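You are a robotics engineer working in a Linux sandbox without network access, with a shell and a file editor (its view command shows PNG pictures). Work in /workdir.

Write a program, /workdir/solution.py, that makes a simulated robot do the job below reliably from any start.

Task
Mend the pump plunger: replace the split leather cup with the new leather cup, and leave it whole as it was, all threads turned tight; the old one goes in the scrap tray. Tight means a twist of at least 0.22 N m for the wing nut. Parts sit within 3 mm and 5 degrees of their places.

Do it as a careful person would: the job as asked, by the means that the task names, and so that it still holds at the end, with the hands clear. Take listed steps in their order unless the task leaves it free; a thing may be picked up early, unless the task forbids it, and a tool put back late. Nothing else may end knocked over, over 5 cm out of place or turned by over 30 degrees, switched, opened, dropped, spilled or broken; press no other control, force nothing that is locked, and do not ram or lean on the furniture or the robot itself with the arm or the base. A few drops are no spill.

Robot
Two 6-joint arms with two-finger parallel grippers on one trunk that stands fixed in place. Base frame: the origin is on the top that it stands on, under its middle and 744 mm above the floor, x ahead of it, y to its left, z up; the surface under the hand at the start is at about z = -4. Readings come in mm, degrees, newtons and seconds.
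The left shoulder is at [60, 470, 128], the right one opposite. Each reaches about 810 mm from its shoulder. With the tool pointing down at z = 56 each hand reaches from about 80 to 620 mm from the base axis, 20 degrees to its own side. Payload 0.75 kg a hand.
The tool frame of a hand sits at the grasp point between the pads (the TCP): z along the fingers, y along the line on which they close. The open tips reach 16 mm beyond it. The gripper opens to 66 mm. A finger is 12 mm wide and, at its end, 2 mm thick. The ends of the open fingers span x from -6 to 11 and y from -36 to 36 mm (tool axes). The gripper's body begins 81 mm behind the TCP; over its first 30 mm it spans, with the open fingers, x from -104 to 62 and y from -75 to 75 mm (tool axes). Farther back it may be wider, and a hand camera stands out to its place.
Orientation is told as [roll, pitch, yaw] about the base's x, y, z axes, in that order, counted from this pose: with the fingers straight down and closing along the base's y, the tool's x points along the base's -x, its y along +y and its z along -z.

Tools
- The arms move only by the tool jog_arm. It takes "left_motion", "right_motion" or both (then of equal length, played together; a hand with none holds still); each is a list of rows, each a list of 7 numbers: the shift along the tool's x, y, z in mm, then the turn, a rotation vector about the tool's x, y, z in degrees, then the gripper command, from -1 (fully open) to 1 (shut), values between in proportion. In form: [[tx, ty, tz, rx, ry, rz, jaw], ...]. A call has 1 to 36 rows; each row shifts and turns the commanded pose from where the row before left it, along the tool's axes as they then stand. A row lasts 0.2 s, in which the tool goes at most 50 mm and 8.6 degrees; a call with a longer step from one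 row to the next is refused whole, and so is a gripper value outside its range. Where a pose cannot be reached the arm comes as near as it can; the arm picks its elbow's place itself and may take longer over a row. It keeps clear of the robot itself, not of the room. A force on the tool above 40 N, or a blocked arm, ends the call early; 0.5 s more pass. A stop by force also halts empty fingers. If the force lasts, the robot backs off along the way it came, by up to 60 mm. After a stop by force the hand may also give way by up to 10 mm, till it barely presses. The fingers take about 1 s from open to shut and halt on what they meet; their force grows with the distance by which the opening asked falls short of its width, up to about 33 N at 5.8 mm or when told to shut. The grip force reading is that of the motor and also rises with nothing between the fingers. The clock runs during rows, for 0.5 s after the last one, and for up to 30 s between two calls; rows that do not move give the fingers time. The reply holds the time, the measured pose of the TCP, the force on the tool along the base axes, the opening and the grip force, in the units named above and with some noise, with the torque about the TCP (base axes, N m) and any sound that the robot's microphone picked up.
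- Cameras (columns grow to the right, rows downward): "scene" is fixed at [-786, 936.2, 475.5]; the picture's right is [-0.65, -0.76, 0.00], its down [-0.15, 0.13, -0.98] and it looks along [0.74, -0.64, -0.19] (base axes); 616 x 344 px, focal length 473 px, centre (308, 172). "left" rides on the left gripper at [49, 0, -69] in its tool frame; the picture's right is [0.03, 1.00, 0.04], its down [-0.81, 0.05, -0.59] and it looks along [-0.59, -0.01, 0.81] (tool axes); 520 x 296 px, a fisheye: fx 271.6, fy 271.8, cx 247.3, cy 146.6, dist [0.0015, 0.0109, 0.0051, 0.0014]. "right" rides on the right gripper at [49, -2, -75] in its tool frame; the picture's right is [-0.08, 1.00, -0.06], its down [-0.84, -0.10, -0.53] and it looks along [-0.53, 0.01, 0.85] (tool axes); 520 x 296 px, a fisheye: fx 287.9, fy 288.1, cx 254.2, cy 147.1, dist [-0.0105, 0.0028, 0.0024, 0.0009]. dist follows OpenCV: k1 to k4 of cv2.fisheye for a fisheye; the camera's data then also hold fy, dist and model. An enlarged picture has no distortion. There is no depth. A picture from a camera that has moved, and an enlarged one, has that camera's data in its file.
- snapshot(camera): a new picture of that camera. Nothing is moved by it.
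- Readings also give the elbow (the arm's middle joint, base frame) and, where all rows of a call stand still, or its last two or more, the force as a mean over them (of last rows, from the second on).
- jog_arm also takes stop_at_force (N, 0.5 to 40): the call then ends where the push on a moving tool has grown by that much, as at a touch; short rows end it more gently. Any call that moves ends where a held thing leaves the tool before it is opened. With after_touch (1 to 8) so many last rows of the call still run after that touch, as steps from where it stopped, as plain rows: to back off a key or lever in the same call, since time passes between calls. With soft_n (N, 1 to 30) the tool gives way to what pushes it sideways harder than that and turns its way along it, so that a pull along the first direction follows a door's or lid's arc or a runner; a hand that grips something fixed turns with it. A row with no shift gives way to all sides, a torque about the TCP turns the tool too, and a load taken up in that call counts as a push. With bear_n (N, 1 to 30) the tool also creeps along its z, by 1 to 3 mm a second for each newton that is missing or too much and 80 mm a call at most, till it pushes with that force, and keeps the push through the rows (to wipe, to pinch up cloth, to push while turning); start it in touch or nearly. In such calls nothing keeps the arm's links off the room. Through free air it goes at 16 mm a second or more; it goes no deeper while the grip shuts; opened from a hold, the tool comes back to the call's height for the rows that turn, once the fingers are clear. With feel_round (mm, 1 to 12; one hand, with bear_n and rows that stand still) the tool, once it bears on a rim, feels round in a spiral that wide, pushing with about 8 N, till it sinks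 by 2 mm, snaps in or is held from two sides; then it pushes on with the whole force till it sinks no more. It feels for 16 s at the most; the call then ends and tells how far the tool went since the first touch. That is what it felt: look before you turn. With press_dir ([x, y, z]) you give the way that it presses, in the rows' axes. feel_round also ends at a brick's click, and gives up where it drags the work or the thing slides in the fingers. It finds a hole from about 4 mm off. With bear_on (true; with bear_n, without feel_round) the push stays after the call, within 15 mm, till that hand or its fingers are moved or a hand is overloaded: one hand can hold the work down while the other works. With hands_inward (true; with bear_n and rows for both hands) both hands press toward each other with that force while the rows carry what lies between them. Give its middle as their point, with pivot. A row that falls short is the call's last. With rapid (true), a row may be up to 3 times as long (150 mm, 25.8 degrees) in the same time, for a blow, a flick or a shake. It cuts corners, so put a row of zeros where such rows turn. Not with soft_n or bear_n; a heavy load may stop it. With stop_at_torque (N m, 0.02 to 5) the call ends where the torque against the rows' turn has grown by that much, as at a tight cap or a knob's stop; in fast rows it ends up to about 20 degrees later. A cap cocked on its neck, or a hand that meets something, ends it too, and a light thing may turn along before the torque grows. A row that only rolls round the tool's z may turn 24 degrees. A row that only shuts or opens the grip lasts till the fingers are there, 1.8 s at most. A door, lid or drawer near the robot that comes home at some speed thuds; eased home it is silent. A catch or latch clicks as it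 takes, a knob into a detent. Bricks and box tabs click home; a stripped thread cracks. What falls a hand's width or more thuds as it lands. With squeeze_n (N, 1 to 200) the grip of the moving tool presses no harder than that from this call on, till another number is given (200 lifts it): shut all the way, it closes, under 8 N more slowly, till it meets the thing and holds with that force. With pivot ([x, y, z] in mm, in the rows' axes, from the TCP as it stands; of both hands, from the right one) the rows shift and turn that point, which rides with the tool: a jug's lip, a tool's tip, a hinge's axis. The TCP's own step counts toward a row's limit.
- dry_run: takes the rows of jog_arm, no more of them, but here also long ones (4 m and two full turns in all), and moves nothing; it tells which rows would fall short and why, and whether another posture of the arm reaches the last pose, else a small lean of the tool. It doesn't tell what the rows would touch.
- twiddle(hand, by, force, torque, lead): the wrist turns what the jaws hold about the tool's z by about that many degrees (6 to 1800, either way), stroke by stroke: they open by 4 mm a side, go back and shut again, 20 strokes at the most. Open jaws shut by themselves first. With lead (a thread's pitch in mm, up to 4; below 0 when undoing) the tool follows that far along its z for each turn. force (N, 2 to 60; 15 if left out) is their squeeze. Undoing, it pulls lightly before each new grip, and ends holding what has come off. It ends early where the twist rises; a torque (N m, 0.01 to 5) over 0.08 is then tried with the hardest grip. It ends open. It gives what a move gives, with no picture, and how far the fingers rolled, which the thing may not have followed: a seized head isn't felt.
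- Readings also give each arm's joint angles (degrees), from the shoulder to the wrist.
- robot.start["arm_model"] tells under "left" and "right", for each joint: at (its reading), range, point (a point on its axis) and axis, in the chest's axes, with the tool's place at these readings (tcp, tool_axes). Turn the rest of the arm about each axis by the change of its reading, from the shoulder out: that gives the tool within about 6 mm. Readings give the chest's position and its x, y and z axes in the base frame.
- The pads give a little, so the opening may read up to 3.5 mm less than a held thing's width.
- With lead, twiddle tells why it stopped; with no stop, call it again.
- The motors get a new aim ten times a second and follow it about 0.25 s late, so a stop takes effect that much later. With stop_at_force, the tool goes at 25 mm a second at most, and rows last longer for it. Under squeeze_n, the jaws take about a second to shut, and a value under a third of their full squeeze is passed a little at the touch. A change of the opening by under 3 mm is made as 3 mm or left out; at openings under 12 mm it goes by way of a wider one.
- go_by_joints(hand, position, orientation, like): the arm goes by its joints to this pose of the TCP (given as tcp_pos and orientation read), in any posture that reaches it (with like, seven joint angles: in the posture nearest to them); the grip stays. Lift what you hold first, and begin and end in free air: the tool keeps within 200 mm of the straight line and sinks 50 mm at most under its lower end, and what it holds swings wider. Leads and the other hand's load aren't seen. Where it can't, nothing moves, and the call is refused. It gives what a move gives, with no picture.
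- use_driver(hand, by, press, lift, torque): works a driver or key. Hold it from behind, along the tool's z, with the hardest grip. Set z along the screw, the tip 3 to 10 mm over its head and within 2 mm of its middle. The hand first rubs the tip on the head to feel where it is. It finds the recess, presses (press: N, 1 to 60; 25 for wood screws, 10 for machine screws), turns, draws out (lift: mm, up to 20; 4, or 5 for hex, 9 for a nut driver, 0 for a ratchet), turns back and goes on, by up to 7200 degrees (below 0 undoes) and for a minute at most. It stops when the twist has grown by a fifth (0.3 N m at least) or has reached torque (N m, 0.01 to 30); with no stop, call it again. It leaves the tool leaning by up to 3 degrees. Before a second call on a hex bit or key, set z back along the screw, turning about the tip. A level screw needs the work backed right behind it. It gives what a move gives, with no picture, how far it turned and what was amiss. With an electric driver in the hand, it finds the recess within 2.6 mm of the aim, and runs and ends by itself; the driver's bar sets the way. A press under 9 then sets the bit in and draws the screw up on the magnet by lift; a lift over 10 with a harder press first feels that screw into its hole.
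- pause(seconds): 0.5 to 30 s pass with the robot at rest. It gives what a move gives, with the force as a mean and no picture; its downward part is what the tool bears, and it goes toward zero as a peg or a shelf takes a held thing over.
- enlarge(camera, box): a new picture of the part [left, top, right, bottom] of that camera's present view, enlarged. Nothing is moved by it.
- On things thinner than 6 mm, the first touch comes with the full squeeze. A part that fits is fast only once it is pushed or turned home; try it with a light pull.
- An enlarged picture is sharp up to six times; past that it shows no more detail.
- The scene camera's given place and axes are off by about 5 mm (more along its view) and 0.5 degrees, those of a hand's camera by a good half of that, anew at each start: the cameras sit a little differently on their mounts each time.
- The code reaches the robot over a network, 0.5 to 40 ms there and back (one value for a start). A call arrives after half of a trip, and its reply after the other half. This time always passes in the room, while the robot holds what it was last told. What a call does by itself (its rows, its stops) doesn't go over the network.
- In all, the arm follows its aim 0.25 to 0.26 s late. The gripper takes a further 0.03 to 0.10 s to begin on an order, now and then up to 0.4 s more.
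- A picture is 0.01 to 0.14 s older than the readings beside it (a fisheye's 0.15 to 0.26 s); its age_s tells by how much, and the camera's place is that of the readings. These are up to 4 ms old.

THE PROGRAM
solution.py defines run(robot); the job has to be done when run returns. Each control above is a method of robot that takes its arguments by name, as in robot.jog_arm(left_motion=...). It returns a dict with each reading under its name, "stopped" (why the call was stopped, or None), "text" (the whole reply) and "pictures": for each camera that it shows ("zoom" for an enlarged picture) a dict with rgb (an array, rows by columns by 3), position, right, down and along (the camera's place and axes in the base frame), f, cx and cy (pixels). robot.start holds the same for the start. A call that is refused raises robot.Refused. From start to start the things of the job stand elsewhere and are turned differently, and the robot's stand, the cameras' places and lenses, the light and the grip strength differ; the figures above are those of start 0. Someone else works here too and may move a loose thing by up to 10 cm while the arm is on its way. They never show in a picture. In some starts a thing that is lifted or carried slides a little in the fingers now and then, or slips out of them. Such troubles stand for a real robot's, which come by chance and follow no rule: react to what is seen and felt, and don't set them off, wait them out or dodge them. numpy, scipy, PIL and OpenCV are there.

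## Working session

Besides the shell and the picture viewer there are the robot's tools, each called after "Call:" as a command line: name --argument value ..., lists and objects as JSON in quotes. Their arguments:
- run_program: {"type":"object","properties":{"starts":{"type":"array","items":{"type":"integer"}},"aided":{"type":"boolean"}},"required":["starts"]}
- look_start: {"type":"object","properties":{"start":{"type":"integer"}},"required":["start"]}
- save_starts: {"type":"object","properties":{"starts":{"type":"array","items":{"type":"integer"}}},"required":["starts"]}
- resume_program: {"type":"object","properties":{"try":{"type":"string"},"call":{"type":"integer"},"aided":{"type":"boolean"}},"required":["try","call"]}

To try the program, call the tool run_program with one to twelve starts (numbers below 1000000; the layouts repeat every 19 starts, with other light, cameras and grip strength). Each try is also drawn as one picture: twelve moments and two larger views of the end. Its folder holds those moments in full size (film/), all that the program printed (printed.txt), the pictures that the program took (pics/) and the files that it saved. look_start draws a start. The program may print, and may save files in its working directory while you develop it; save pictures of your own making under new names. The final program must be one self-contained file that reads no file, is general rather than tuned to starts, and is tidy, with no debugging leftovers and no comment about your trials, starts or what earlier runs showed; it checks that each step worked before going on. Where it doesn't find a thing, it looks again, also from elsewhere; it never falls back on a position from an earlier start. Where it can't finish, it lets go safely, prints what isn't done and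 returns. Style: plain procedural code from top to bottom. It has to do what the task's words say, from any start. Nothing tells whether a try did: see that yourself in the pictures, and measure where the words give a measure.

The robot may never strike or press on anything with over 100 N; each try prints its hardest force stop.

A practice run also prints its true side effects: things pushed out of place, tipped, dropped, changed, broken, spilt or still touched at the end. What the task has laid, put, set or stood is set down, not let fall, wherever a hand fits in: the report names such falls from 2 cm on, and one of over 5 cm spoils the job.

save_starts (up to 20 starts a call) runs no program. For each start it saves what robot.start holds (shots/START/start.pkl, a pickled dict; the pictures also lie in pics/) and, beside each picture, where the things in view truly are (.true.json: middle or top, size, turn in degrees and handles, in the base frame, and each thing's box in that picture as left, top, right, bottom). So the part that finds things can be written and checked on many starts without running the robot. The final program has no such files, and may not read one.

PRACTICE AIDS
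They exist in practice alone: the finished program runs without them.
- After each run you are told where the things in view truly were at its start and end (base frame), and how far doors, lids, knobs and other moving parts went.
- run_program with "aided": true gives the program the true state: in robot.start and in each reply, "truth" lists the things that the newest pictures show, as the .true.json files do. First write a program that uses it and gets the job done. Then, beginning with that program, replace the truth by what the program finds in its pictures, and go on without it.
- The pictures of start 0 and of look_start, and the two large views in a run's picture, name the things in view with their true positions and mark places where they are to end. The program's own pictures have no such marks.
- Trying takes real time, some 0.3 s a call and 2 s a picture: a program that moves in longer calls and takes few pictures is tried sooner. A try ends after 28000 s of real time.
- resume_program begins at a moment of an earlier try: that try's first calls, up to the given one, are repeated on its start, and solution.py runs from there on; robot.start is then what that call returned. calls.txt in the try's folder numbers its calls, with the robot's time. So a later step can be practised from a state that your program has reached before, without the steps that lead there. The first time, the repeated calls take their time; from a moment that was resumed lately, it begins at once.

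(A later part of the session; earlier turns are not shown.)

```bash
cd /workdir && cat src/4_parts.py src/5_survey.py src/6_plan.py
```

```text
# ---------------------------------------------------------------- the parts' shapes

# Half cross-sections as (radius, height) and seats above the bench, for a plunger of the usual size.
SECTIONS = dict(
    cup=[(28.5, 0), (27.7, 15), (10.45, 16.1), (10.45, 12.7), (25.5, 12.7), (26, 0)],
    spacer=[(23.2, 0.3), (23.2, 16.8), (22.2, 18), (10.55, 18), (10.55, 0)],
    follower=[(26.1, 0), (26.1, 6.3), (25, 7.6), (17, 7.6), (17, 14.8), (16.4, 15.9), (10.6, 15.9), (10.6, 0)],
    collar=[(14.1, 0.1), (14.1, 8), (13.5, 8.7), (4.55, 8.7), (4.55, 0)],
    nut=[(9.4, 0.2), (9.4, 10.9), (8.8, 11.6), (4.35, 11.6), (4.35, 0)],
    rod=[(10, 88), (10, 135.6), (7.9, 137.8), (4, 137.8), (4, 160), (3, 161.5), (0, 161.5), (0, 88)])
WING = [(9.4, 2), (12.1, 2.3), (21, 12), (21.7, 15), (20.5, 21), (18.5, 22.3), (12, 21.2), (7.2, 11.9)]
WING_HALF = 1.9
REVERSIBLE = ("spacer", "collar")  # the same either way up
# The height of the spot that lies 4 mm behind the fingertips when a part is held, and the width between the pads.
GRIPS = dict(cup=(8.5, 56), spacer=(10, 46), follower=(13.5, 33.2), collar=(7, 27), nut=(10, 42.5))
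TUMBLED_GRIPS = dict(GRIPS, follower=(3.5, 51), collar=(4.5, 27), nut=(15, 42.5))
STACK = [("cup", 88), ("spacer", 104), ("cup", 110), ("follower", 126), ("collar", 142), ("nut", 151)]
SHOULDER, NUT_SEAT, STUD_TOP, PITCH = 137.8, 151, 161.5, 1.25
TRAY = np.array([65.5, 55.5, 25.0])  # half its length, half its width, and its height


def grip_of(part):
    return job.scale * np.array((TUMBLED_GRIPS if part.tumbled else GRIPS)[part.shape])


def width(part):
    return grip_of(part)[1]


def on_rod(height):
    return job.foot + height * job.scale * UP


def off_axis(pose):
    return length(pose[:2, 3] - job.foot[:2])


def in_sight(view, pose, strokes):
    return strokes[sample(view.clear, project(view, carry(pose, strokes[None, :, 0])))[0] > 0] if len(strokes) else strokes


def outline_of(parts, scale, hiding=()):
    """The outline function for (name, height) parts on one axis; the hiding ones only cover the others."""
    solid = np.zeros((2, 2000, 320), np.uint8)
    for name, height in [*parts, *hiding]:
        for layer, corners in enumerate([SECTIONS[name], WING][:1 + (name == "nut")]):
            cv2.fillPoly(solid[layer], [np.int32(10 * (np.array(corners) + [0, height + 1]))], 1)
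    solid = ndimage.minimum_filter(solid, (1, 4, 4))

    def outline(view, pose):
        eye = carry(np.linalg.inv(pose), view.pose[:3, 3]) / scale
        strokes = []
        for name, height in parts:
            section = np.array(SECTIONS[name]) + [0, height]
            for radius, z in section[section[:, 0] > 0]:
                angles = np.linspace(0, 2 * np.pi, int(24 + 3 * radius), endpoint=False)[:, None] + [0, 0.01]
                strokes.append(np.stack([radius * np.cos(angles), radius * np.sin(angles), z + 0 * angles], -1))
            if name == "nut":
                strokes += [trace([(face * WING_HALF, side * r, height + z) for r, z in WING]) for side in (-1, 1) for face in (-1, 1)]
        strokes = np.concatenate(strokes)
        rays = (eye - strokes[:, :1]) / length(eye - strokes[:, :1])[..., None]
        x, y, z = np.moveaxis(strokes[:, :1] + rays * np.geomspace(0.6, 70, 60)[:, None], -1, 0)
        rows = np.clip(10 * (z + 1), 0, 1999).astype(int)
        hidden = solid[0, rows, np.minimum(10 * np.hypot(x, y), 319).astype(int)] | (
            solid[1, rows, np.minimum(10 * abs(y), 319).astype(int)] & (abs(x) < WING_HALF - 0.2))
        return in_sight(view, pose, scale * strokes[~hidden.any(1)])

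    return outline


def rim_outline(size):
    """The outline function for the rim of a tray."""
    sides = np.array([[(-0.85, 1, 1), (0.85, 1, 1)], [(1, -0.85, 1), (1, 0.85, 1)]])
    strokes = np.concatenate([trace(side * size * (way, way, 1), 4) for side in sides for way in (-1, 1)])
    return lambda view, pose: in_sight(view, pose, strokes)


# ---------------------------------------------------------------- finding things

AREA = np.array([(-150, -480), (560, 480)])  # the part of the bench that the arms can work on
CELL = 1.5
# Where the left hand looks over the bench from, as x, y, z, yaw and lean; the right hand mirrors them.
STATIONS = np.array([(260, 330, 320, -40, 0), (330, 220, 310, -130, 0), (230, 110, 305, -160, -8), (130, 230, 305, -175, -8),
                     (150, 130, 310, -70, 15), (220, 120, 305, -10, 0), (100, 220, 310, 70, 10)])


def from_above(view, grid):
    """The view's colours on a level grid, and 1 where it shows them."""
    pixels = project(view, grid)
    shown = cv2.erode(sample(view.clear, pixels), np.ones((7, 7))) * (length(grid - view.pose[:3, 3]) < 560)
    return sample(view.rgb, pixels), shown.astype(np.float32)


def bare_bench(views):
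    """True for the cells of AREA where all views show the same grain at the bench's height."""
    grid = plane(*AREA, CELL, job.bench)
    total = squares = count = 0
    for view in views:
        rgb, shown = from_above(view, grid)
        grey = np.log(rgb.mean(2, dtype=np.float32) + 10)
        grain = cv2.GaussianBlur(grey, (0, 0), 0.9) - cv2.GaussianBlur(grey, (0, 0), 2.5)
        grain *= shown / np.sqrt(cv2.GaussianBlur(grain ** 2, (0, 0), 3) + 1e-6)
        total, squares, count = total + grain, squares + grain ** 2, count + shown
    return cv2.GaussianBlur(total ** 2 - squares, (0, 0), 6) > 0.33 * (cv2.GaussianBlur((count - 1) * squares, (0, 0), 6) + 0.5)


def ring_places(views, rings, area, step, count):
    """The places in the area where level circles, given as (radius, height), lie best on the views' edges."""
    total = seen = 0
    for radius, height in rings:
        grid = plane(*area, step, height)
        x, y = np.meshgrid(*[np.arange(-int(radius / step) - 1, int(radius / step) + 2)] * 2)
        ring = np.maximum(1 - abs(np.hypot(x, y) - radius / step), 0)
        ring, twice = ring / ring.sum(), 2 * np.arctan2(y, x)
        for view in views:
            rgb, shown = from_above(view, grid)
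            field = edge_field(SimpleNamespace(rgb=rgb, fields={}), 1) * shown[..., None]
            total += cv2.filter2D(field[..., 0], -1, ring * np.cos(twice)) + cv2.filter2D(field[..., 1], -1, ring * np.sin(twice))
            seen += cv2.filter2D(shown, -1, ring)
    score = total / (seen + 0.2 * len(rings) * len(views))
    peaks = ndimage.maximum_filter(score, int(20 / step)) == score
    return grid[peaks][np.argsort(-score[peaks])[:count], :2]


def on_bench(place):
    return np.r_[place[:2], job.bench]


def in_tray(point):
    return (abs(carry(np.linalg.inv(job.tray), point)) < TRAY - [10, 10, 0]).all()


def views_of(point, views):
    """Up to five of the views, the nearest ones that show the point."""
    showing = [view for view in views if sample(view.clear, project(view, point[None, None]))[0, 0]]
    return sorted(showing, key=lambda view: length(view.pose[:3, 3] - point))[:5]


def best(fits):
    return max(fits, key=lambda found: found[1])


def find_plunger(views):
    """Find the foot of the plunger's axis and its rough scale; tells whether the views show it."""
    fits = []
    for scale in (0.92, 0.96, 1.0, 1.04, 1.08):
        rings = [(scale * radius, job.bench + scale * height) for radius, height in ((25.6, 133), (14, 150.5), (9.1, 163))]
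        outline = outline_of(STACK[:5], scale)
        for place in ring_places(views, rings, [(-40, -330), (480, 330)], 2, 2):
            foot = on_bench(place)
            fits.append((*fit(views_of(foot + 140 * UP, views), outline, frame(foot), [5, 5, 4]), scale))
    pose, score, scale = best(fits)
    dbg("plunger", [(f[0][:3, 3].round(), round(f[1], 2), f[2]) for f in sorted(fits, key=lambda f: -f[1])])
    job.foot, job.scale = on_bench(pose[:3, 3]), scale + (pose[2, 3] - job.bench) / 140
    return score > SEEN


def reddest_box(views):
    """The pose at which a box of the tray's size stands out most in red from the bench."""
    grid = plane(*AREA, 3, job.bench + 20)
    redness = []
    for view in views:
        rgb, shown = from_above(view, grid)
        red, green, _ = np.log(cv2.blur(rgb, (3, 3)) + 6.0).transpose(2, 0, 1)
        tint = np.ma.masked_array(red - green, shown == 0)
        redness.append(tint - np.ma.median(tint))
    redness = np.clip(np.ma.median(np.ma.array(redness), 0).filled(0), 0, None)
    fits, offsets = [], plane((-108, -108), (109, 109), 3, 0)
    for yaw in range(0, 180, 6):
        beyond = (abs(carry(frame(turn=-yaw * UP), offsets))[..., :2] - TRAY[:2]).max(-1)
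        floor, rim, around = beyond < -6, abs(beyond + 1) < 5, abs(beyond - 13) < 6
        score = cv2.filter2D(redness, -1, (floor / floor.sum() + rim / rim.sum()) / 2 - around / around.sum())
        fits.append((frame(on_bench(grid.reshape(-1, 3)[score.argmax()]), yaw * UP), score.max()))
    return best(fits)[0]


def find_tray(views):
    """Find the red scrap tray, with x along its long side; tells whether the views show it."""
    rough = reddest_box(views)
    pose, score = best(fit(views_of(rough[:3, 3], views), rim_outline(TRAY + (longer, wider, 0)), rough @ frame(turn=yaw * UP), [25, 25, 0, 0, 0, 12])
                       for yaw in (0, 90) for longer in (-3, 0, 3) for wider in (-3, 0, 3))
    dbg("tray", rough[:3, 3], pose[:3, 3], round(heading(pose[:3, 0])), round(score, 2))
    if score > SEEN:
        job.tray = pose
    return score > SEEN


def find_cup(cup, views):
    """Find the cup that lies loose on the bench; tells whether the views show it."""
    rings = [(job.scale * radius, job.bench + job.scale * height) for radius, height in SECTIONS["cup"][1:3]]
    spots = [on_bench(place) for place in ring_places(views, rings, AREA, 1.2, 8)]
    cup.pose, score = best(fit(views_of(spot, views), outline_of([("cup", 0)], job.scale), frame(spot), [5, 5, 6]) for spot in spots)
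    dbg("cup", cup.pose[:3, 3], round(score, 2))
    return score > SEEN


def changed_spots(part, views):
    """The few spots of about the part's size where these views differ most from the survey's, known parts aside."""
    grid, changes = plane(*AREA, CELL, job.bench + 8), []
    for pair in zip(job.first_views, views):
        (old, was_shown), (new, shown) = (from_above(view, grid) for view in pair)
        ratio, both = np.log((cv2.blur(new, (3, 3)) + 10.0) / (cv2.blur(old, (3, 3)) + 10.0)), was_shown * shown > 0
        changes.append(np.ma.masked_array(length(ratio - np.median(ratio[both], 0)), ~both))
    change = np.minimum(np.ma.median(np.ma.array(changes), 0).filled(0), 0.5)
    for known in job.parts:
        if known is not part and known.place != "rod":
            change[length(grid[..., :2] - known.pose[:2, 3]) < width(known) / 2 + 8] = 0
    blur = 0.3 * width(part) / CELL
    change = cv2.GaussianBlur(change, (0, 0), blur) - cv2.GaussianBlur(change, (0, 0), 3 * blur)
    peaks = ndimage.maximum_filter(change, 15) == change
    dbg("changed", [(*p[:2].round(), round(c, 2)) for c, p in sorted(zip(change[peaks].tolist(), grid[peaks]), key=lambda t: -t[0])[:6]])
    return grid[peaks][np.argsort(-change[peaks])[:4]]


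def locate(part, views, spot, rise):
    """The pose, however turned, at which the part fits the views best, its middle near a spot or up to rise above; and how well."""
    outline, is_nut = outline_of([(part.shape, 0)], job.scale), part.shape == "nut"
    shifts = np.mgrid[-15:16:3, -15:16:3, -3:rise:3].reshape(3, -1).T
    shifts, guesses = shifts[length(shifts[:, :2]) < 16, None], []
    for tilt in range(0, 91 if part.shape in REVERSIBLE else 181, 18):
        for yaw in np.arange(0, 360, 18 / (np.sin(np.radians(tilt)) + 0.01)):
            for spin in range(0, 180, 20) if is_nut else [0]:
                pose = frame(spot, yaw * UP) @ frame(turn=(0, tilt, 0)) @ frame(-8 * UP, spin * UP)
                scores = np.hstack([agreement(view, carry(pose, strokes), 5, shifts)
                                    for view in views for strokes in [outline(view, pose)[::4]] if len(strokes)]).mean(1)
                guesses.append((frame(shifts[scores.argmax(), 0]) @ pose, scores.max()))
    guesses.sort(key=lambda guess: -guess[1])
    return best(fit(views, outline, pose, [5, 5, 5, 16, 16, 16 * is_nut]) for pose, _ in guesses[:10])


# ---------------------------------------------------------------- where a hand fits in

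ARM_LENGTH, REACH = 606.0, 582.0  # from the shoulder to the wrist, stretched and with the elbow still a little bent
LEANS = (0, 15, 30, 40)
LEAN_RANGE = (-40, 50)  # beyond these the hand's bracket or its camera would touch the bench
HAND = np.array([(x, side * y, z) for side in (-1, 1) for x, y, z in [
    (-3, 36, 14), (9, 36, 14), (-7, 42, 0), (12, 42, 0), (-16, 54, -34), (20, 54, -34), (62, 18, -66), (42, 18, -66),
    (-104, 22, -95), (-70, 22, -95), *[(x, y, -81) for x in (-30, 0, 30) for y in (15, 45, 75)],
    *[(x, 28, -140) for x in (-100, -60, -20, 30)]]], float)


def leaning(at, yaw, lean):
    return pointing_down(at, yaw) @ frame(turn=(0, -lean, 0))


def station(arm, x, y, z, yaw, lean):
    return leaning((x, y * arm.side, z), yaw * arm.side, lean)


def facing(arm, point):
    return heading(point - arm.points[0])


def grasp(part, pose, yaw, lean=0):
    """The tool's pose for holding a part that has this pose."""
    aside = 2.0 if part.shape != "nut" or part.tumbled else 0.0
    return leaning(carry(pose, grip_of(part)[0] * UP), yaw, lean) @ frame((-aside, 0, 4 - TIP))


def wrist_angles(spans, pose):
    """How far the wrist has to bend and to roll for a tool turned like pose, for each span from shoulder to wrist."""
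    slope = np.arcsin(spans[:, 2] / length(spans)) - np.arccos(np.minimum(length(spans) / ARM_LENGTH, 1))
    x, y, z = (np.c_[spans[:, :2], length(spans[:, :2]) * np.tan(slope)] @ pose[:3, :3]).T
    return heading((z, np.hypot(x, y))), heading((-x, y))


def obstacles(but):
    """Upright cylinders (x, y, radius, height) round all that is known to stand on the bench."""
    found = [(0, 0, 52, 400), (*job.foot[:2], 68, 65), (*job.foot[:2], 12, 178), *job.clutter]
    found += [(*job.foot[:2], 31, (part.seat + 22) * job.scale) for part in job.parts if part.place == "rod"]
    found += [(*arm.points[0, :2], 70, 180) for arm in job.arms]
    found += [(*carry(job.tray, (x, y, 0))[:2], 42, 27) for x in (-36, 36) for y in (-24, 24)]
    found += [(*part.pose[:2, 3], 31, 25) for part in job.parts if part is not but and part.place == "bench"]
    return np.array(found)


def bare_radius(points):
    """How far the bare bench reaches round each point; below zero where there is none."""
    cells = (points[..., :2] - AREA[0]) / CELL
    return ndimage.map_coordinates(job.bare, [cells[..., 1], cells[..., 0]], order=0, mode="nearest")


def clearance(points, but):
    """The room round each point. What is neither bare bench nor a known thing is taken to rise steeply."""
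    height = points[..., 2] - job.bench
    room = bare_radius(points) + height / 3
    for x, y, radius, top in obstacles(but):
        room = np.minimum(room, np.maximum(np.hypot(points[..., 0] - x, points[..., 1] - y) - radius, height - top))
    return room


def approaches(arm, part, lean, places=None):
    """The room that the arm has at its best yaw to hold the part, and that yaw: as it lies, or upright at each of the places."""
    lying, yaws, rooms, merits = np.eye(4), np.arange(0, 360, 15), [], []
    if places is None:
        lying, places = part.pose, np.zeros(3)
        if part.shape == "nut" or 10 < tilt_of(lying) < 170:
            yaws = (yaw_of(lying) if part.shape == "nut" else heading(lying[:3, 2])) + np.array([0, 180])
    places = np.atleast_2d(places)
    for yaw in yaws:
        pose = grasp(part, lying, yaw, lean)
        wrists = places + carry(pose, -WRIST * UP)
        spans = wrists - arm.points[1]
        forearm = wrists[:, None] - spans[:, None] * np.linspace(0, 0.3, 5)[:, None] * [1, 1, 0]
        room = np.minimum(clearance(places[:, None] + carry(pose, HAND), part).min(1), clearance(forearm, part).min(1) - 32)
        bend, twist = np.abs(wrist_angles(spans, pose))
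        reached = (length(spans) < REACH) & (length(spans[:, :2]) > 140) & (twist < 150) & (bend > 15) & ((bend < 85) | (lean >= 0))
        rooms.append(np.where(reached, room, -1000))
        tips_easily = np.cross(pose[:3, 1], UP) @ lying[:3, 2]
        merits.append(np.minimum(rooms[-1], 25) - twist / 30 - abs(bend - 55) / 5 + 15 * tips_easily)
    choice = np.argmax(merits, 0)
    return np.array(rooms)[choice, np.arange(len(places))], yaws[choice]


def free_place(part, hands):
    """A place on the bare bench, near the plunger, where each of the (arm, lean) can hold the part; and the room there."""
    places = plane(*AREA, 14, job.bench).reshape(-1, 3)
    around = np.minimum(clearance(places, part), length(places - job.foot) - 90) - 36
    plates = np.min([abs(places - arm.points[0])[:, :2].max(1) for arm in job.arms], 0)
    usable = (around > 0) & (plates > 145)
    places, room = places[usable], around[usable] + 8
    if not len(places):
        raise Stuck("there is no room on the bench for the " + part.name)
    for arm, lean in hands:
        room = np.minimum(room, approaches(arm, part, lean, places)[0])
    choice = np.argmax(np.minimum(room, 26) - length(places - job.foot) / 60 - length(places - hands[0][0].points[0]) / 80)
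    return places[choice], room[choice]
```

```bash
cd /workdir && cat src/7_hands.py
```

```text
# ---------------------------------------------------------------- moving about

CARRY_HEIGHT = 232.0  # of the TCP above the bench
HAND_DOWN = (20, -18, 92, 0, 107, 0)  # joint angles of an arm that waits at its own side
HAND_LEVEL = (35, -20, 130, 0, -35, 0)


def aloft(arm, pose):
    """The pose at carrying height above this one, leaning outward as far as the arm's reach calls for."""
    pose = raised(pose, job.bench + CARRY_HEIGHT - pose[2, 3])
    outward = frame(turn=carry(frame(turn=facing(arm, pose[:3, 3]) * UP), (0, -2, 0)))[:3, :3]
    for _ in range(30):
        if length(carry(pose, -WRIST * UP) - arm.points[1]) > REACH + 5:
            pose[:3, :3] = outward @ pose[:3, :3]
    return pose


def rise(arm):
    """Go up to the carrying height; beside the plunger in small steps."""
    now = true_pose(arm)
    if off_axis(now) < 20 and now[2, 3] < on_rod(STUD_TOP)[2] + TIP:
        creep(arm, raised(now, on_rod(STUD_TOP)[2] + 35 - now[2, 3]), 6, 20)
    if now[2, 3] < job.bench + 50:
        move(arm, raised(now, 45), 12, 15)
    if true_pose(arm)[2, 3] < job.bench + CARRY_HEIGHT - 15:
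        move(arm, aloft(arm, now), 12)


def travel(arm, goal, within=3.0):
    """Go to a pose by way of the carrying height."""
    miss = difference(goal, true_pose(arm))
    if length(miss[:2]) > 15 or length(miss[3:]) > 20:
        rise(arm)
        if goal[2, 3] < job.bench + CARRY_HEIGHT - 5:
            move(arm, aloft(arm, goal), 8)
    if true_pose(arm)[2, 3] > goal[2, 3] + 40:
        move(arm, raised(goal, 12), 12, 25)
    if not move(arm, goal, within, 20):
        raise Stuck(f"the {arm.name} hand does not get to where it has to")


def park(arm):
    travel(arm, station(arm, 275, 400, 320, -20, 0), 12)


def use(arm):
    """Make way for an arm."""
    park(other(arm))
    return arm


def creep(arm, goal, step, push=5.0, play=0.0):
    """Go straight up or down to goal in small steps, holding its line to within play.

    Ends early where the force against the way exceeds the joints' friction by push. Tells how far short it ended.
    """
    miss, waited = difference(goal, true_pose(arm)), 0
    way = 1 if miss[2] > 0 else -1
    for _ in range(90):
        if way * miss[2] < 0.5 or waited > 10:
            break
        ahead = min(step, 0.45 * way * miss[2] + 0.5 + waited / 2)
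        aside = 0.7 * miss[:2] * max(0, 1 - play / (length(miss[:2]) + 1e-6))
        shift(arm, np.r_[aside, way * ahead, 0.3 * miss[3:]])
        left, miss = miss[2], difference(goal, true_pose(arm))
        went, force = way * (left - miss[2]), -way * job.reading[arm.name + "_wrist_force"][2]
        dbg("   creep", miss, round(went, 1), job.reading[arm.name + "_wrist_force"])
        if force > np.median(arm.friction[way][-25:]) + push + 2 * (went > 0.7 * ahead):
            break
        waited = waited + 1 if went < 0.25 * ahead else 0
        if went > 2:
            arm.friction[way].append(force)
    return way * miss[2]


def open_to(arm, opening):
    arm.jaw = max(-1.0, 1 - 2 * opening / OPENING)
    jog(arm, [np.zeros(6)] * 2)


def shut(arm, squeeze=FULL_SQUEEZE):
    arm.jaw = 1.0
    jog(arm, [np.zeros(6)] * (2 if squeeze == FULL_SQUEEZE else 14), squeeze_n=squeeze)


# ---------------------------------------------------------------- handling the parts

def part_outline(part, pose):
    rod = [("rod", (job.foot[2] - pose[2, 3]) / job.scale)] if off_axis(pose) < 6 and tilt_of(pose) < 10 else []
    return outline_of([(part.shape, 0)], job.scale, rod)


def see(arm, part, pose, reach, tilt=0):
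    """Look at a part that should be within reach of this pose, and within that tilt; its pose and how well it fits."""
    view = look(arm, carry(pose, 8 * UP), 1.25 * max(width(part) / 2, SECTIONS[part.shape][0][0]) + reach[0])
    outline, spin = part_outline(part, pose), 14 * (part.shape == "nut")
    found, score = fit([view], outline, pose, [*reach, 0, 0, spin])
    if tilt:
        tilted, better = best(fit([view], outline, start, [5, 4, 5, tilt, tilt, spin]) for start in (pose, found))
        dbg("   tilted", turn_of(np.linalg.inv(pose) @ tilted), round(score, 2), round(better, 2))
        if better > score + 0.05:
            return tilted, better
    return found, score


def check_hold(arm):
    """Measure where the held part sits in the fingers."""
    part, tool = arm.held, true_pose(arm)
    pose, score = see(arm, part, tool @ arm.hold, [8, 2.5, 9], 18)
    dbg("hold", part.name, carry(np.linalg.inv(tool), pose[:3, 3]), round(score, 2), "was", arm.hold[:3, 3], "tilt", round(tilt_of(pose)), "gap", gap(arm), round(width(part), 1))
    if score < SEEN or not -6 < gap(arm) - width(part) < 4:
        raise Stuck(f"the {part.name} does not sit in the fingers as it should")
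    arm.hold, part.pose = np.linalg.inv(tool) @ pose, pose


def take(arm, part):
    """Count the part between the shut fingers as held."""
    hold = np.linalg.inv(true_pose(arm)) @ part.pose
    arm.held, part.place = part, "hand"
    arm.hold = hold @ frame(turn=(heading(hold[1]) - 90) * UP)
    arm.hold[1, 3] = 0
    check_hold(arm)


def let_go(arm, place):
    part, pose = arm.held, true_pose(arm) @ arm.hold
    part.pose, part.place, arm.held = frame(pose[:3, 3], yaw_of(pose) * UP), place, None
    open_to(arm, width(part) + 12)


def standing_lean(arm):
    """The lean of the tool at which the held part is upright."""
    return heading(-arm.hold[[2, 0], 2])


def holding_at(arm, at, yaw):
    """The tool's pose that stands the held part at a place, as nearly upright as the hand can lean."""
    tipped = frame(turn=(0, standing_lean(arm) - np.clip(standing_lean(arm), *LEAN_RANGE), 0))
    corners = [(side * radius, 0, height) for radius, height in SECTIONS[arm.held.shape] for side in (-1, 1)]
    corners += [(0, *corner) for corner in WING if arm.held.shape == "nut"]
    return frame(at, yaw * UP) @ raised(tipped, -job.scale * carry(tipped, corners)[:, 2].min()) @ np.linalg.inv(arm.hold)


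def pick_up(arm, part, lean=0):
    yaw = approaches(arm, part, lean)[1][0]
    dbg("pick_up", part.name, arm.name, part.pose[:3, 3], approaches(arm, part, lean)[0], yaw, lean)
    open_to(arm, width(part) + 16)
    travel(arm, raised(grasp(part, part.pose, yaw, lean), 32), 4)
    pose, score = see(arm, part, part.pose, [9, 9, 9], 12) if part.place == "askew" else see(arm, part, part.pose, [12, 12, 4])
    dbg("seen", pose[:3, 3], round(score, 2))
    if score < SEEN:
        raise Stuck(f"the {part.name} is not where it was")
    part.pose = pose
    if part.shape == "nut":
        yaw += wrap(yaw_of(pose) - yaw, 180)
    if creep(arm, grasp(part, pose, yaw, lean), 4) > 3:
        raise Stuck(f"the fingers do not get down to the {part.name}")
    shut(arm, CUP_SQUEEZE if part.shape == "cup" else FULL_SQUEEZE)
    take(arm, part)
    if off_axis(pose) < 20:
        creep(arm, raised(true_pose(arm), on_rod(STUD_TOP)[2] + 25 - pose[2, 3]), 5, 15, play=1.5)
    else:
        move(arm, raised(true_pose(arm), 30), 8, 8)
    check_hold(arm)


def lower(arm, at):
    """Bring the held part down on a place till it touches."""
    yaw = approaches(arm, arm.held, np.clip(standing_lean(arm), *LEAN_RANGE), at + 30 * UP * in_tray(at))[1][0]
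    dbg("lower", arm.held.name, arm.name, at, yaw, standing_lean(arm))
    travel(arm, holding_at(arm, at + 34 * UP, yaw), 4)
    check_hold(arm)
    if creep(arm, holding_at(arm, at - 2 * UP, yaw), 4, 4, play=1.5) > 7:
        job.clutter.append((*at[:2], 45, 30))
        raise Stuck(f"something is in the way where the {arm.held.name} should be laid")


def set_down(arm, at, place):
    part = arm.held
    lower(arm, at)
    let_go(arm, place)
    move(arm, raised(true_pose(arm), 30), 8, 8)
    pose, score = see(arm, part, part.pose, [8, 8, 5])
    dbg("laid", pose[:3, 3], pose[:3, 3] - part.pose[:3, 3], round(score, 2))
    if score < SEEN or part.tumbled:
        raise Stuck(f"the {part.name} does not stand where it was set down")
    part.pose = pose


def place_aside(arm, then):
    """A free place for the held part, where each (arm, lean) of then can take it up again."""
    return free_place(arm.held, [(arm, np.clip(standing_lean(arm), *LEAN_RANGE)), *then])[0]


def lay_aside(arm, then=()):
    set_down(arm, place_aside(arm, then), "bench")


def tip_over(arm):
    """Set the edge of a part that is held far from upright on the bench, and push it over toward its right side."""
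    lower(arm, place_aside(arm, [(arm, LEAN_RANGE[0])]))
    shut(arm, CUP_SQUEEZE)
    shift(arm, np.r_[-18 * (true_pose(arm) @ arm.hold)[:2, 2], -5, 0, 0, 0], 3)
    dbg("pushed", job.reading[arm.name + "_wrist_force"], see(arm, arm.held, true_pose(arm) @ arm.hold, [20, 3, 3])[1])
    let_go(arm, "askew")
    rise(arm)


def above_rod(arm):
    travel(use(arm), pointing_down(on_rod(STUD_TOP) + (TIP + 28) * UP, facing(arm, job.foot)))


def is_on_rod(arm, part):
    above_rod(arm)
    seat = frame(on_rod(part.seat))
    pose, score = see(arm, part, seat, [5, 5, 9])
    dbg("on rod?", part.name, pose[:3, 3] - on_rod(part.seat), round(score, 2))
    if score > SEEN:
        part.pose = pose if length(pose[:3, 3] - seat[:3, 3]) > 4 else seat
    return score > SEEN


def clings(arm, cup):
    """Whether this cup has come along, stuck to the underside of the held part."""
    part = arm.held
    outline = outline_of([("cup", 0)], job.scale, [(part.shape, part.seat - cup.seat)])
    below = part.pose @ frame((cup.seat - part.seat) * job.scale * UP)
    score = fit([look(arm, part.pose[:3, 3], 45)], outline, below, [1.5] * 3)[1]
    dbg("clings?", round(score, 2))
    return score > SEEN


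def hold_back(arm, cup):
    """Keep a clinging cup on the rod with the other hand, while this one lifts its part away."""
    helper, height = other(arm), 119
    yaw = facing(arm, job.foot) + 135 * arm.side  # turns this hand's camera bracket away from the other hand
    move(arm, holding_at(arm, on_rod(STUD_TOP) + 20 * UP, yaw_of(true_pose(arm))))
    move(arm, holding_at(arm, on_rod(STUD_TOP) + 20 * UP, yaw))
    creep(arm, holding_at(arm, on_rod(height + arm.held.seat - cup.seat), yaw), 2.5)
    beside = leaning(on_rod(height + 6), facing(helper, job.foot), 80) @ frame((-3, 0, -10))
    near, far = beside @ frame(-45 * UP), raised(beside @ frame(-100 * UP), 70)
    open_to(helper, OPENING)
    swing(helper, HAND_LEVEL)
    try:
        move(helper, far, 10)
        move(helper, near, 3, 15)
        rest = [(part.shape, part.seat) for part in job.parts if part.place == "rod" and part is not cup]
        outline = outline_of([("cup", height)], job.scale, [("rod", 0), *rest])
        pose, score = fit([look(helper, on_rod(height), 55)], outline, frame(job.foot), [14, 14, 10])
        dbg("helper sees", pose[:3, 3] - job.foot, round(score, 2))
        if score > SEEN:
            move(helper, frame(pose[:3, 3] - job.foot) @ beside, 2, 4, tries=3)
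            open_to(helper, width(cup) - 5)
            creep(arm, raised(true_pose(arm), 12), 3, 10, play=0.4)
    finally:
        open_to(helper, OPENING)
        move(helper, near, 8, 15)
        move(helper, far, 10)
        swing(helper, HAND_LEVEL)
        swing(helper, HAND_DOWN)


def take_off(arm, part):
    below = max((rest for rest in job.parts if rest.place == "rod" and rest is not part), key=lambda rest: rest.seat, default=None)
    open_to(arm, OPENING)
    if not is_on_rod(arm, part):
        raise Stuck(f"the {part.name} is not to be seen on the rod")
    open_to(arm, width(part) + 12)
    if creep(arm, grasp(part, part.pose, facing(arm, job.foot)), 5) > 3:
        raise Stuck(f"the fingers do not get down to the {part.name}")
    dbg("take_off", part.name)
    shut(arm)
    take(arm, part)
    for _ in range(3):
        if creep(arm, holding_at(arm, on_rod(STUD_TOP) + 12 * UP, yaw_of(true_pose(arm))), 5, 15, play=0.4) > 3:
            break
        if part.shape == "cup":
            shut(arm, CUP_SQUEEZE)
        check_hold(arm)
        if not (below and below.shape == "cup" and clings(arm, below)):
            return
        hold_back(arm, below)
    put_on(arm, part)
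    raise Stuck(f"the {part.name} does not come off the rod by itself")


def lower_onto_rod(arm, seat, yaw):
    """Thread the held part on the rod, down to a seat; where it catches, try a little to each side."""
    part = arm.held
    travel(arm, holding_at(arm, on_rod(STUD_TOP) + 20 * UP, yaw))
    check_hold(arm)
    for aside in [(0, 0), (0, 0), (1.3, 0), (-1.3, 0), (0, 1.3), (0, -1.3)]:
        creep(arm, holding_at(arm, on_rod(seat) + (*aside, -1.5), yaw), 2.5 if seat < 140 else 1.6)
        check_hold(arm)
        dbg("put_on", part.name, part.pose[:3, 3] - on_rod(seat))
        if part.pose[2, 3] < on_rod(seat)[2] + 3.5:
            return
        creep(arm, raised(true_pose(arm), 7), 3, 15)
    raise Stuck(f"the {part.name} does not go down the rod")


def put_on(arm, part):
    lower_onto_rod(arm, part.seat, facing(arm, job.foot))
    let_go(arm, "rod")
    creep(arm, raised(true_pose(arm), 20), 6, 15)
    part.pose, score = see(arm, part, frame(on_rod(part.seat)), [3, 3, 6])
    dbg("seated", part.pose[:3, 3] - on_rod(part.seat), round(score, 2))
    if score < SEEN or part.pose[2, 3] > on_rod(part.seat)[2] + 3.5:
        raise Stuck(f"the {part.name} does not sit on its seat")
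```

```bash
cd /workdir && cat src/8_nut.py src/9_run.py
```

```text
# ---------------------------------------------------------------- the plunger and its wing nut

ROLL_LIMIT = 168.0
SNUG, TIGHT = 0.25, 1.1  # N m as read at the wrist, which includes all friction


def lowered(parts, by):
    return [(name, height - by) for name, height in parts]


def measure_plunger(arm):
    """Look at the plunger from all round, for its axis and its size."""
    top, views = on_rod(NUT_SEAT), []
    for yaw, lean in ((-115, 0), (115, 0), (0, 25), (0, 0)):
        travel(arm, leaning(top + 68 * UP, facing(arm, top) + yaw, lean), 6)
        views.append(look(arm, top - 20 * UP, 52))
    pose, reach = frame(top), 10
    for step in (0.012, 0.003):
        fits = [(*fit(views, outline_of(lowered(STACK[2:5], NUT_SEAT), scale, [("nut", 0)]), pose, [reach] * 3), scale)
                for scale in job.scale + step * np.arange(-3, 4)]
        (pose, score, job.scale), reach = best(fits), 2
    job.foot = pose[:3, 3] - NUT_SEAT * job.scale * UP
    dbg("measured", round(score, 2), job.scale, job.foot, job.bench)
    if score < 0.35 or abs(job.foot[2] - job.bench) > 7:
        raise Stuck("the plunger could not be measured")


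def see_nut(arm, nut):
    """Measure the nut on its stud; tells whether it is there."""
    view = look(arm, on_rod(NUT_SEAT + 6), 40)
    seat = fit([view], outline_of(lowered(STACK[2:5], NUT_SEAT), job.scale, [("nut", 2)]), frame(on_rod(NUT_SEAT)), [3, 3, 1.5])[0]
    outline = outline_of([("nut", 0)], job.scale)
    pose, score = best(fit([view], outline, seat @ frame(5 * UP, yaw * UP), [2, 2, 9, 0, 0, 16]) for yaw in range(0, 180, 12))
    dbg("nut", seat[:3, 3] - on_rod(NUT_SEAT), pose[:3, 3] - seat[:3, 3], round(heading(pose[:3, 0]), 1), round(score, 2), "in tool", carry(np.linalg.inv(true_pose(arm)), pose[:3, 3]))
    if score > SEEN:
        nut.pose, nut.rise = pose, (pose[2, 3] - seat[2, 3]) / job.scale
    return score > SEEN


def before_stroke(arm, nut, way, behind):
    """The tool's pose round the nut, so far behind its wings, from which the wrist has room to turn it that way."""
    yaw = facing(arm, job.foot) + 0.95 * way * (ROLL_LIMIT - 92) - 0.05 * wrist_roll(arm)
    return grasp(nut, nut.pose, yaw + wrap(yaw_of(nut.pose) + way * behind - yaw, 180))


def take_wings(arm, nut, way, by_tips):
    """Pinch the nut across its wing tips or, for more twist than that gives, put the fingers behind the wings."""
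    behind = 0 if by_tips else 68
    open_to(arm, OPENING)
    roll(arm, roll_at(arm, before_stroke(arm, nut, way, behind)) - wrist_roll(arm))
    for _ in range(4):
        if not see_nut(arm, nut):
            raise Stuck("the wing nut is not on its stud")
        goal = before_stroke(arm, nut, way, behind)
        miss = difference(goal, true_pose(arm))
        if miss[2] < -8:
            move(arm, raised(goal, -miss[2]), 3)
            creep(arm, goal, 5)
        elif move(arm, goal, 1.8, tries=3) and length(miss[3:]) < 30:
            return shut(arm) if by_tips else open_to(arm, 26 * job.scale)
    raise Stuck("the fingers do not get to the wing nut")


def stroke(arm, nut, way, by_tips):
    """Turn the nut by up to half a turn, down its stud for way 1 and up for -1; tells whether it got snug."""
    start, play = wrist_roll(arm), 0 if by_tips else 25
    angle = way * min(180 + play, ROLL_LIMIT - way * start)
    stopped = roll(arm, angle, 20 if by_tips else 8, **dict(stop_at_torque=SNUG) if way > 0 else {})
    turned = wrist_roll(arm) - start - way * play
    nut.pose, nut.rise = nut.pose @ frame(-PITCH * turned / 360 * UP, -turned * UP), nut.rise - PITCH * turned / 360
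    dbg("turned", round(turned, 1), by_tips, stopped[32:60], gap(arm), job.reading[arm.name + "_torque"])
    return "torque" in stopped


def lifts_off(arm, nut):
    """Pull lightly at the pinched nut, and tell whether it comes along."""
    if abs(gap(arm) - width(nut)) > 3 or not see_nut(arm, nut):
        return False
    start = true_pose(arm)
    pulled = 6 - creep(arm, raised(start, 6), 2, 6)
    pose = see(arm, nut, raised(nut.pose, pulled / 2), [2, 2, abs(pulled) / 2 + 3], 14)[0]
    dbg("pull", round(pulled, 1), pose[:3, 3] - nut.pose[:3, 3])
    if pulled > 2.5 and pose[2, 3] - nut.pose[2, 3] > pulled / 2:
        nut.pose = pose
        take(arm, nut)
        return True
    if pulled > 1:
        creep(arm, start, 2, 3)
    return False


def unscrew(arm, nut):
    above_rod(arm)
    if not see_nut(arm, nut):
        raise Stuck("the wing nut is not to be seen on its stud")
    for _ in range(30):
        by_tips = nut.rise > 1.2
        take_wings(arm, nut, -1, by_tips)
        stroke(arm, nut, -1, by_tips)
        if nut.rise > 6 and lifts_off(arm, nut):
            creep(arm, raised(true_pose(arm), 15), 5, 15)
            return check_hold(arm)
    raise Stuck("the wing nut does not come off")


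def start_thread(arm, nut):
    """Set the held nut on the stud and turn it till a light pull shows that the thread has caught."""
    for _ in range(3):
        yaw = facing(arm, job.foot) + 155
        lower_onto_rod(arm, NUT_SEAT + 8, yaw)
        for turn in range(0, 320, 40):
            miss = difference(holding_at(arm, on_rod(NUT_SEAT), yaw - turn - 40), true_pose(arm))
            shift(arm, np.r_[0.7 * miss[:2], -0.2, 40 * read_pose(arm)[:3, 2]])
            dbg("   creep start", miss, job.reading[arm.name + "_wrist_force"], job.reading[arm.name + "_torque"])
        arm.held, nut.place = None, "rod"
        if not lifts_off(arm, nut):
            return
    raise Stuck("the wing nut's thread does not catch")


def tighten(arm):
    """Turn the snug nut on in small steps till it is tight, the fingers slip or the wrist's range ends; tells the greatest twist."""
    twists = [0]
    while wrist_roll(arm) < ROLL_LIMIT and len(twists) < 45 and max(twists) - 0.5 < twists[-1] < TIGHT:
        roll(arm, 2.5, 1)
        twists.append(job.reading[arm.name + "_torque"][2])
    dbg("tighten", twists)
    return max(twists)


def screw_on(arm, nut):
    start_thread(arm, nut)
    snug, enough = False, TIGHT
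    for _ in range(30):
        by_tips = nut.rise > 1.9 and not snug
        take_wings(arm, nut, 1, by_tips)
        snug = snug or stroke(arm, nut, 1, by_tips)
        if snug and nut.rise > 2.8:
            raise Stuck("the wing nut binds before it is down")
        if snug and not by_tips:
            twist = tighten(arm)
            if twist >= enough:
                return open_to(arm, OPENING)
            snug = twist > 2 * SNUG
            enough = 0.7 * TIGHT if snug else enough
    raise Stuck("the wing nut does not get tight")


# ---------------------------------------------------------------- looking over the bench

def sweep(arm, stations):
    """A wide view from each of the stations."""
    views = []
    for place in stations:
        move(arm, station(arm, *place), 10, 45)
        views.append(look(arm, carry(true_pose(arm), (-50, 0, 300)), 250))
    park(arm)
    return views


def overview():
    for arm in job.arms:
        park(arm)
    return [view for arm in job.arms for view in sweep(arm, job.stations)]


def map_bench(views):
    bare, cells = bare_bench(views), plane(*AREA, CELL, job.bench)
    for at, radius in [(job.foot, 125), (job.tray[:3, 3], 115), *[(on_bench(part.pose[:3, 3]), 55) for part in job.parts]]:
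        bare |= length(cells - at) < radius
    bare = ndimage.binary_closing(bare, iterations=8)
    job.bare = CELL * (ndimage.distance_transform_edt(bare) - ndimage.distance_transform_edt(~bare))


def find_fingertips(arm):
    """Find where the middle between the fingertips lies in the axes of the hand's camera."""
    fits = []
    open_to(arm, 46)
    for place in job.stations:
        move(arm, station(arm, *place), 10, 45)
        view = look(arm, carry(true_pose(arm), TIP * UP), 45)
        pose, score = fit([view], finger_outline, tool_of(view), [14, 14, 14, 0, 0, 2])
        fits.append((carry(np.linalg.inv(view.pose) @ pose, TIP * UP), score))
        if score > 0.85:
            break
    open_to(arm, OPENING)
    park(arm)
    arm.tips, score = best(fits)
    if score < 0.6:
        raise Stuck(f"the {arm.name} camera does not show its fingers")


def survey(new):
    """Calibrate the arms and find the plunger, the tray, the new cup and the free parts of the bench."""
    job.views, job.matches, job.parts = [], [], [new]
    for arm in job.arms:
        arm.errors = np.zeros(19)
        find_fingertips(arm)
    views = job.first_views = overview()
    calibrate(views)
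    if not (find_plunger(views) and find_tray(views) and find_cup(new, views)):
        raise Stuck("the plunger, the scrap tray and the new cup are not all to be seen")
    map_bench(views)
    close_views = []
    for arm in job.arms:
        places = plane((120, 150), (330, 340), 10, job.bench + 110).reshape(-1, 3)
        x, y, z = places[clearance(places * [1, arm.side, 1], None).argmax()]
        stations = [(x, y, z + 40, 50, 0), (x, y, z, -40, 12), (x, y, z - 25, -110, 0), (x, y, z - 5, -170, 0), (x, y, z - 30, -60, -10)]
        travel(arm, station(arm, *stations[0]), 10)
        close_views += sweep(arm, stations)
    calibrate(close_views)
    job.foot[2] = job.tray[2, 3] = new.pose[2, 3] = job.bench
    job.worker = min(job.arms, key=lambda arm: length(job.foot - arm.points[0]))
    measure_plunger(job.worker)


def get_bearings(new):
    """Survey the bench; where that fails, again from other places."""
    for aside in ((0, 0, 0, 0, 0), (25, 15, 0, 28, 0), (15, 35, 10, -28, 0), (-15, 10, -15, 12, 5)):
        job.stations = STATIONS + aside
        try:
            return survey(new)
        except Stuck as trouble:
            print("Looking again:", trouble)
            for arm in job.arms:
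                park(arm)
    raise Stuck("the work is not to be found")


def look_round(spots, radius):
    """For each of the spots, views of it from the stations that show it best."""
    stops = [(arm, station(arm, *place)) for arm in job.arms for place in STATIONS]
    ahead = np.array([carry(np.linalg.inv(pose @ arm.mount), spots) for arm, pose in stops])
    distances = length(ahead) + 1000 * (abs(ahead[..., :2]) > ahead[..., 2:] * [1.1, 0.6]).any(-1)
    views = [[] for _ in spots]
    for (arm, pose), wanted in zip(stops, distances < np.minimum(np.sort(distances, 0)[6], 600)):
        for index in np.flatnonzero(wanted):
            rise(use(arm))
            move(arm, pose, 10, 45)
            views[index].append(look(arm, spots[index], radius))
    return views


def look_for_tray():
    if not (find_tray(look_round([job.tray[:3, 3]], 150)[0]) or find_tray(overview())):
        raise Stuck("the scrap tray is nowhere to be seen")


def look_for(part):
    """Find a part anew, however it lies: where the bench has changed, or on the rod if it was last near that."""
    for arm in job.arms:
        open_to(arm, OPENING)
    spots = [(spot, 36) for spot in changed_spots(part, overview())]
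    if off_axis(part.pose) < 60:
        spots.append((on_rod(part.seat + 8), STUD_TOP + 10 - part.seat))
    views = look_round([spot + rise / 2 * UP for spot, rise in spots], 75)
    fits = [locate(part, shown, spot, rise) for (spot, rise), near in zip(spots, views) for shown in [views_of(spot, near)] if len(shown) > 1]
    dbg("look_for", part.name, [(carry(f[0], 8 * UP).round(), round(tilt_of(f[0])), round(float(f[1]), 2)) for f in fits])
    pose, score = best([(None, 0), *fits])
    if score < SEEN:
        raise Stuck(f"the {part.name} is nowhere to be seen")
    part.pose, part.place, part.tumbled = pose, "askew", tilt_of(pose) > 55
    if tilt_of(pose) < 10:
        part.pose = frame(pose[:3, 3], yaw_of(pose) * UP)
        if pose[2, 3] < job.bench + 7:
            part.place = "bench"
        elif off_axis(pose) < 4 and pose[2, 3] < on_rod(part.seat + (11 if part.shape == "nut" else 4))[2]:
            part.place = "rod"


def find_again(part):
    """After a step has gone wrong, get the hands clear and find out where the part is now."""
    for arm in job.arms:
        if arm.held and gap(arm) > width(part) - 8 and not is_supported(arm):
            return rise(arm)
        if arm.held:
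            let_go(arm, "askew")
        elif arm.jaw > -1:
            open_to(arm, width(part) + 12)
        rise(arm)
    look_for(part)


def is_supported(arm):
    """Whether the held part stands on the bench or its seat, so that it may be let go."""
    pose = true_pose(arm) @ arm.hold
    return pose[2, 3] < (on_rod(arm.held.seat)[2] if off_axis(pose) < 6 else job.bench) + 9


# ---------------------------------------------------------------- the job

def stand_up(part):
    """Take a part that lies askew, and put it down on the bench nearer to upright."""
    wish = LEAN_RANGE[0] if tilt_of(part.pose) > 115 else 0
    (arm, lean), merit = best(((arm, lean), min(approaches(arm, part, lean)[0][0], 20) - abs(lean - wish) / 3 + (arm is job.worker))
                              for arm in job.arms for lean in (LEAN_RANGE[0], -20, *LEANS))
    if merit < -100:
        raise Stuck(f"the {part.name} lies out of reach")
    pick_up(use(arm), part, lean)
    if part.tumbled:
        tip_over(arm)
        look_for(part)
    else:
        lay_aside(arm, [(job.worker, 0)])


def fetch(arm, part):
    """Get a part from the bench into this arm's hand, by way of a better place where that is needed."""
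    if approaches(arm, part, 0)[0] < 10:
        first, lean = best_hand(part, [(arm, 0)])
        if first is not arm or lean:
            pick_up(use(first), part, lean)
            lay_aside(first, [(arm, 0)])
    pick_up(use(arm), part)


def best_hand(part, then):
    """The arm and lean that have the most room to pick up a part and lay it where the next hand can take it."""
    ways = [((arm, lean), min(room, free_place(part, [(arm, lean), *then])[1], 20) - lean / 5)
            for arm in job.arms for lean in LEANS for room in approaches(arm, part, lean)[0] if room > -100]
    if not ways:
        raise Stuck(f"the {part.name} lies out of reach")
    return best(ways)[0]


def scrap(part):
    floor = job.tray[:3, 3] + 4 * UP
    ways = [(arm, lean) for arm in job.arms for lean in LEANS if approaches(arm, part, lean, floor + 30 * UP)[0] > 0]
    dbg("scrap ways", [(w[0].name, w[1]) for w in ways])
    if not ways:
        raise Stuck("the scrap tray is out of reach")
    arm, lean = max(ways, key=lambda way: min(free_place(part, [(job.worker, 0), way])[1], 20) - way[1] / 5 + 20 * (way[0] is job.worker and not way[1]))
    if part.place != "hand" and approaches(arm, part, lean)[0] < 10:
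        fetch(job.worker, part)
    if part.place == "hand" and (arm is not job.worker or lean):
        lay_aside(job.worker, [(arm, lean)])
    if part.place != "hand":
        pick_up(use(arm), part, lean)
    set_down(arm, floor, "tray")
    look_for_tray()
    if not in_tray(part.pose[:3, 3]):
        raise Stuck(f"the {part.name} lies beside the tray")


def bring(part, place):
    """Bring a part to the bench, the tray or the rod, starting over from wherever it is after a mishap."""
    worker = job.worker
    for _ in range(12):
        try:
            for arm in job.arms:
                if arm.held:
                    lay_aside(arm, [(worker, 0)])
            if part.place == "askew":
                stand_up(part)
                continue
            if part.place == "rod":
                (unscrew if part.shape == "nut" else take_off)(worker, part)
            if place == "tray":
                scrap(part)
            elif place == "rod":
                if not worker.held:
                    fetch(worker, part)
                stage("fit" + part.name.split()[0]) if part.shape == "nut" else None
                (screw_on if part.shape == "nut" else put_on)(worker, part)
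            elif worker.held:
                lay_aside(worker)
            return
        except Stuck as mishap:
            print("Starting over:", mishap)
            dbg("MISHAP", part.name, place, mishap)
            stage("mishap%d" % Spy.n)
            find_again(part)
            if place == "tray":
                look_for_tray()
    raise Stuck(f"the {part.name} does not get to the {place}")


def shade(view, cup):
    """How light the top of a cup is in a view."""
    spots = [carry(frame(turn=yaw * UP), (20, 0, 15.5)) for yaw in range(0, 360, 6)]
    pixels = project(view, carry(cup.pose, job.scale * np.array([spots])))
    return np.median(sample(view.rgb, pixels)[sample(view.clear, pixels) > 0][:, 0])


def is_split(cup, sound_shade):
    """The split cup is blackened with wear; a sound one is as light as the new one."""
    if not is_on_rod(job.worker, cup):
        look_for(cup)
        above_rod(job.worker)
    found = shade(look(job.worker, cup.pose[:3, 3] + 15 * UP, 40), cup)
    dbg("shade", cup.name, found, sound_shade)
    return found < 0.48 * sound_shade


def mend(to_do):
    new = SimpleNamespace(name="new cup", shape="cup", seat=0, place="bench", tumbled=False)
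    get_bearings(new)
    sound_shade = np.median([shade(view, new) for view in views_of(new.pose[:3, 3] + 15 * UP, job.first_views)])
    names = ["lower cup", "spacer", "upper cup", "follower", "collar", "wing nut"]
    stack = [SimpleNamespace(name=name, shape=shape, seat=seat, place="rod", tumbled=False, rise=0.0, pose=frame(on_rod(seat)))
             for name, (shape, seat) in zip(names, STACK)]
    job.parts += stack
    stage("survey")
    laid_aside = []
    for part in stack[::-1]:
        if part.shape == "cup" and (part is stack[0] or is_split(part, sound_shade)):
            break
        bring(part, "bench")
        laid_aside.insert(0, part)
    bring(part, "tray")
    to_do.pop(0)
    new.seat = part.seat
    for part in [new, *laid_aside[:-1]]:
        bring(part, "rod")
    to_do.pop(0)
    bring(laid_aside[-1], "rod")
    to_do.pop(0)


def clear_away(arm):
    """Set down what the hand holds, and get it out of the way."""
    if arm.held and not is_supported(arm):
        lay_aside(arm)
    arm.held = None
    open_to(arm, OPENING)
    park(arm)


def run(robot):
    vars(job).update(robot=robot, reading=robot.start, bench=-4.0, foot=np.zeros(3), clutter=[])
    job.arms = [make_arm("left"), make_arm("right")]
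    to_do = ["put the split cup in the scrap tray", "build up the plunger with the new cup", "turn the wing nut tight"]
    try:
        mend(to_do)
    except (Stuck, robot.Refused) as trouble:
        print(f"Giving up: {trouble}. Not done: {'; '.join(to_do)}.")
    for arm in job.arms:
        try:
            clear_away(arm)
        except (Stuck, robot.Refused) as trouble:
            print(f"The {arm.name} hand is not clear: {trouble}.")
```

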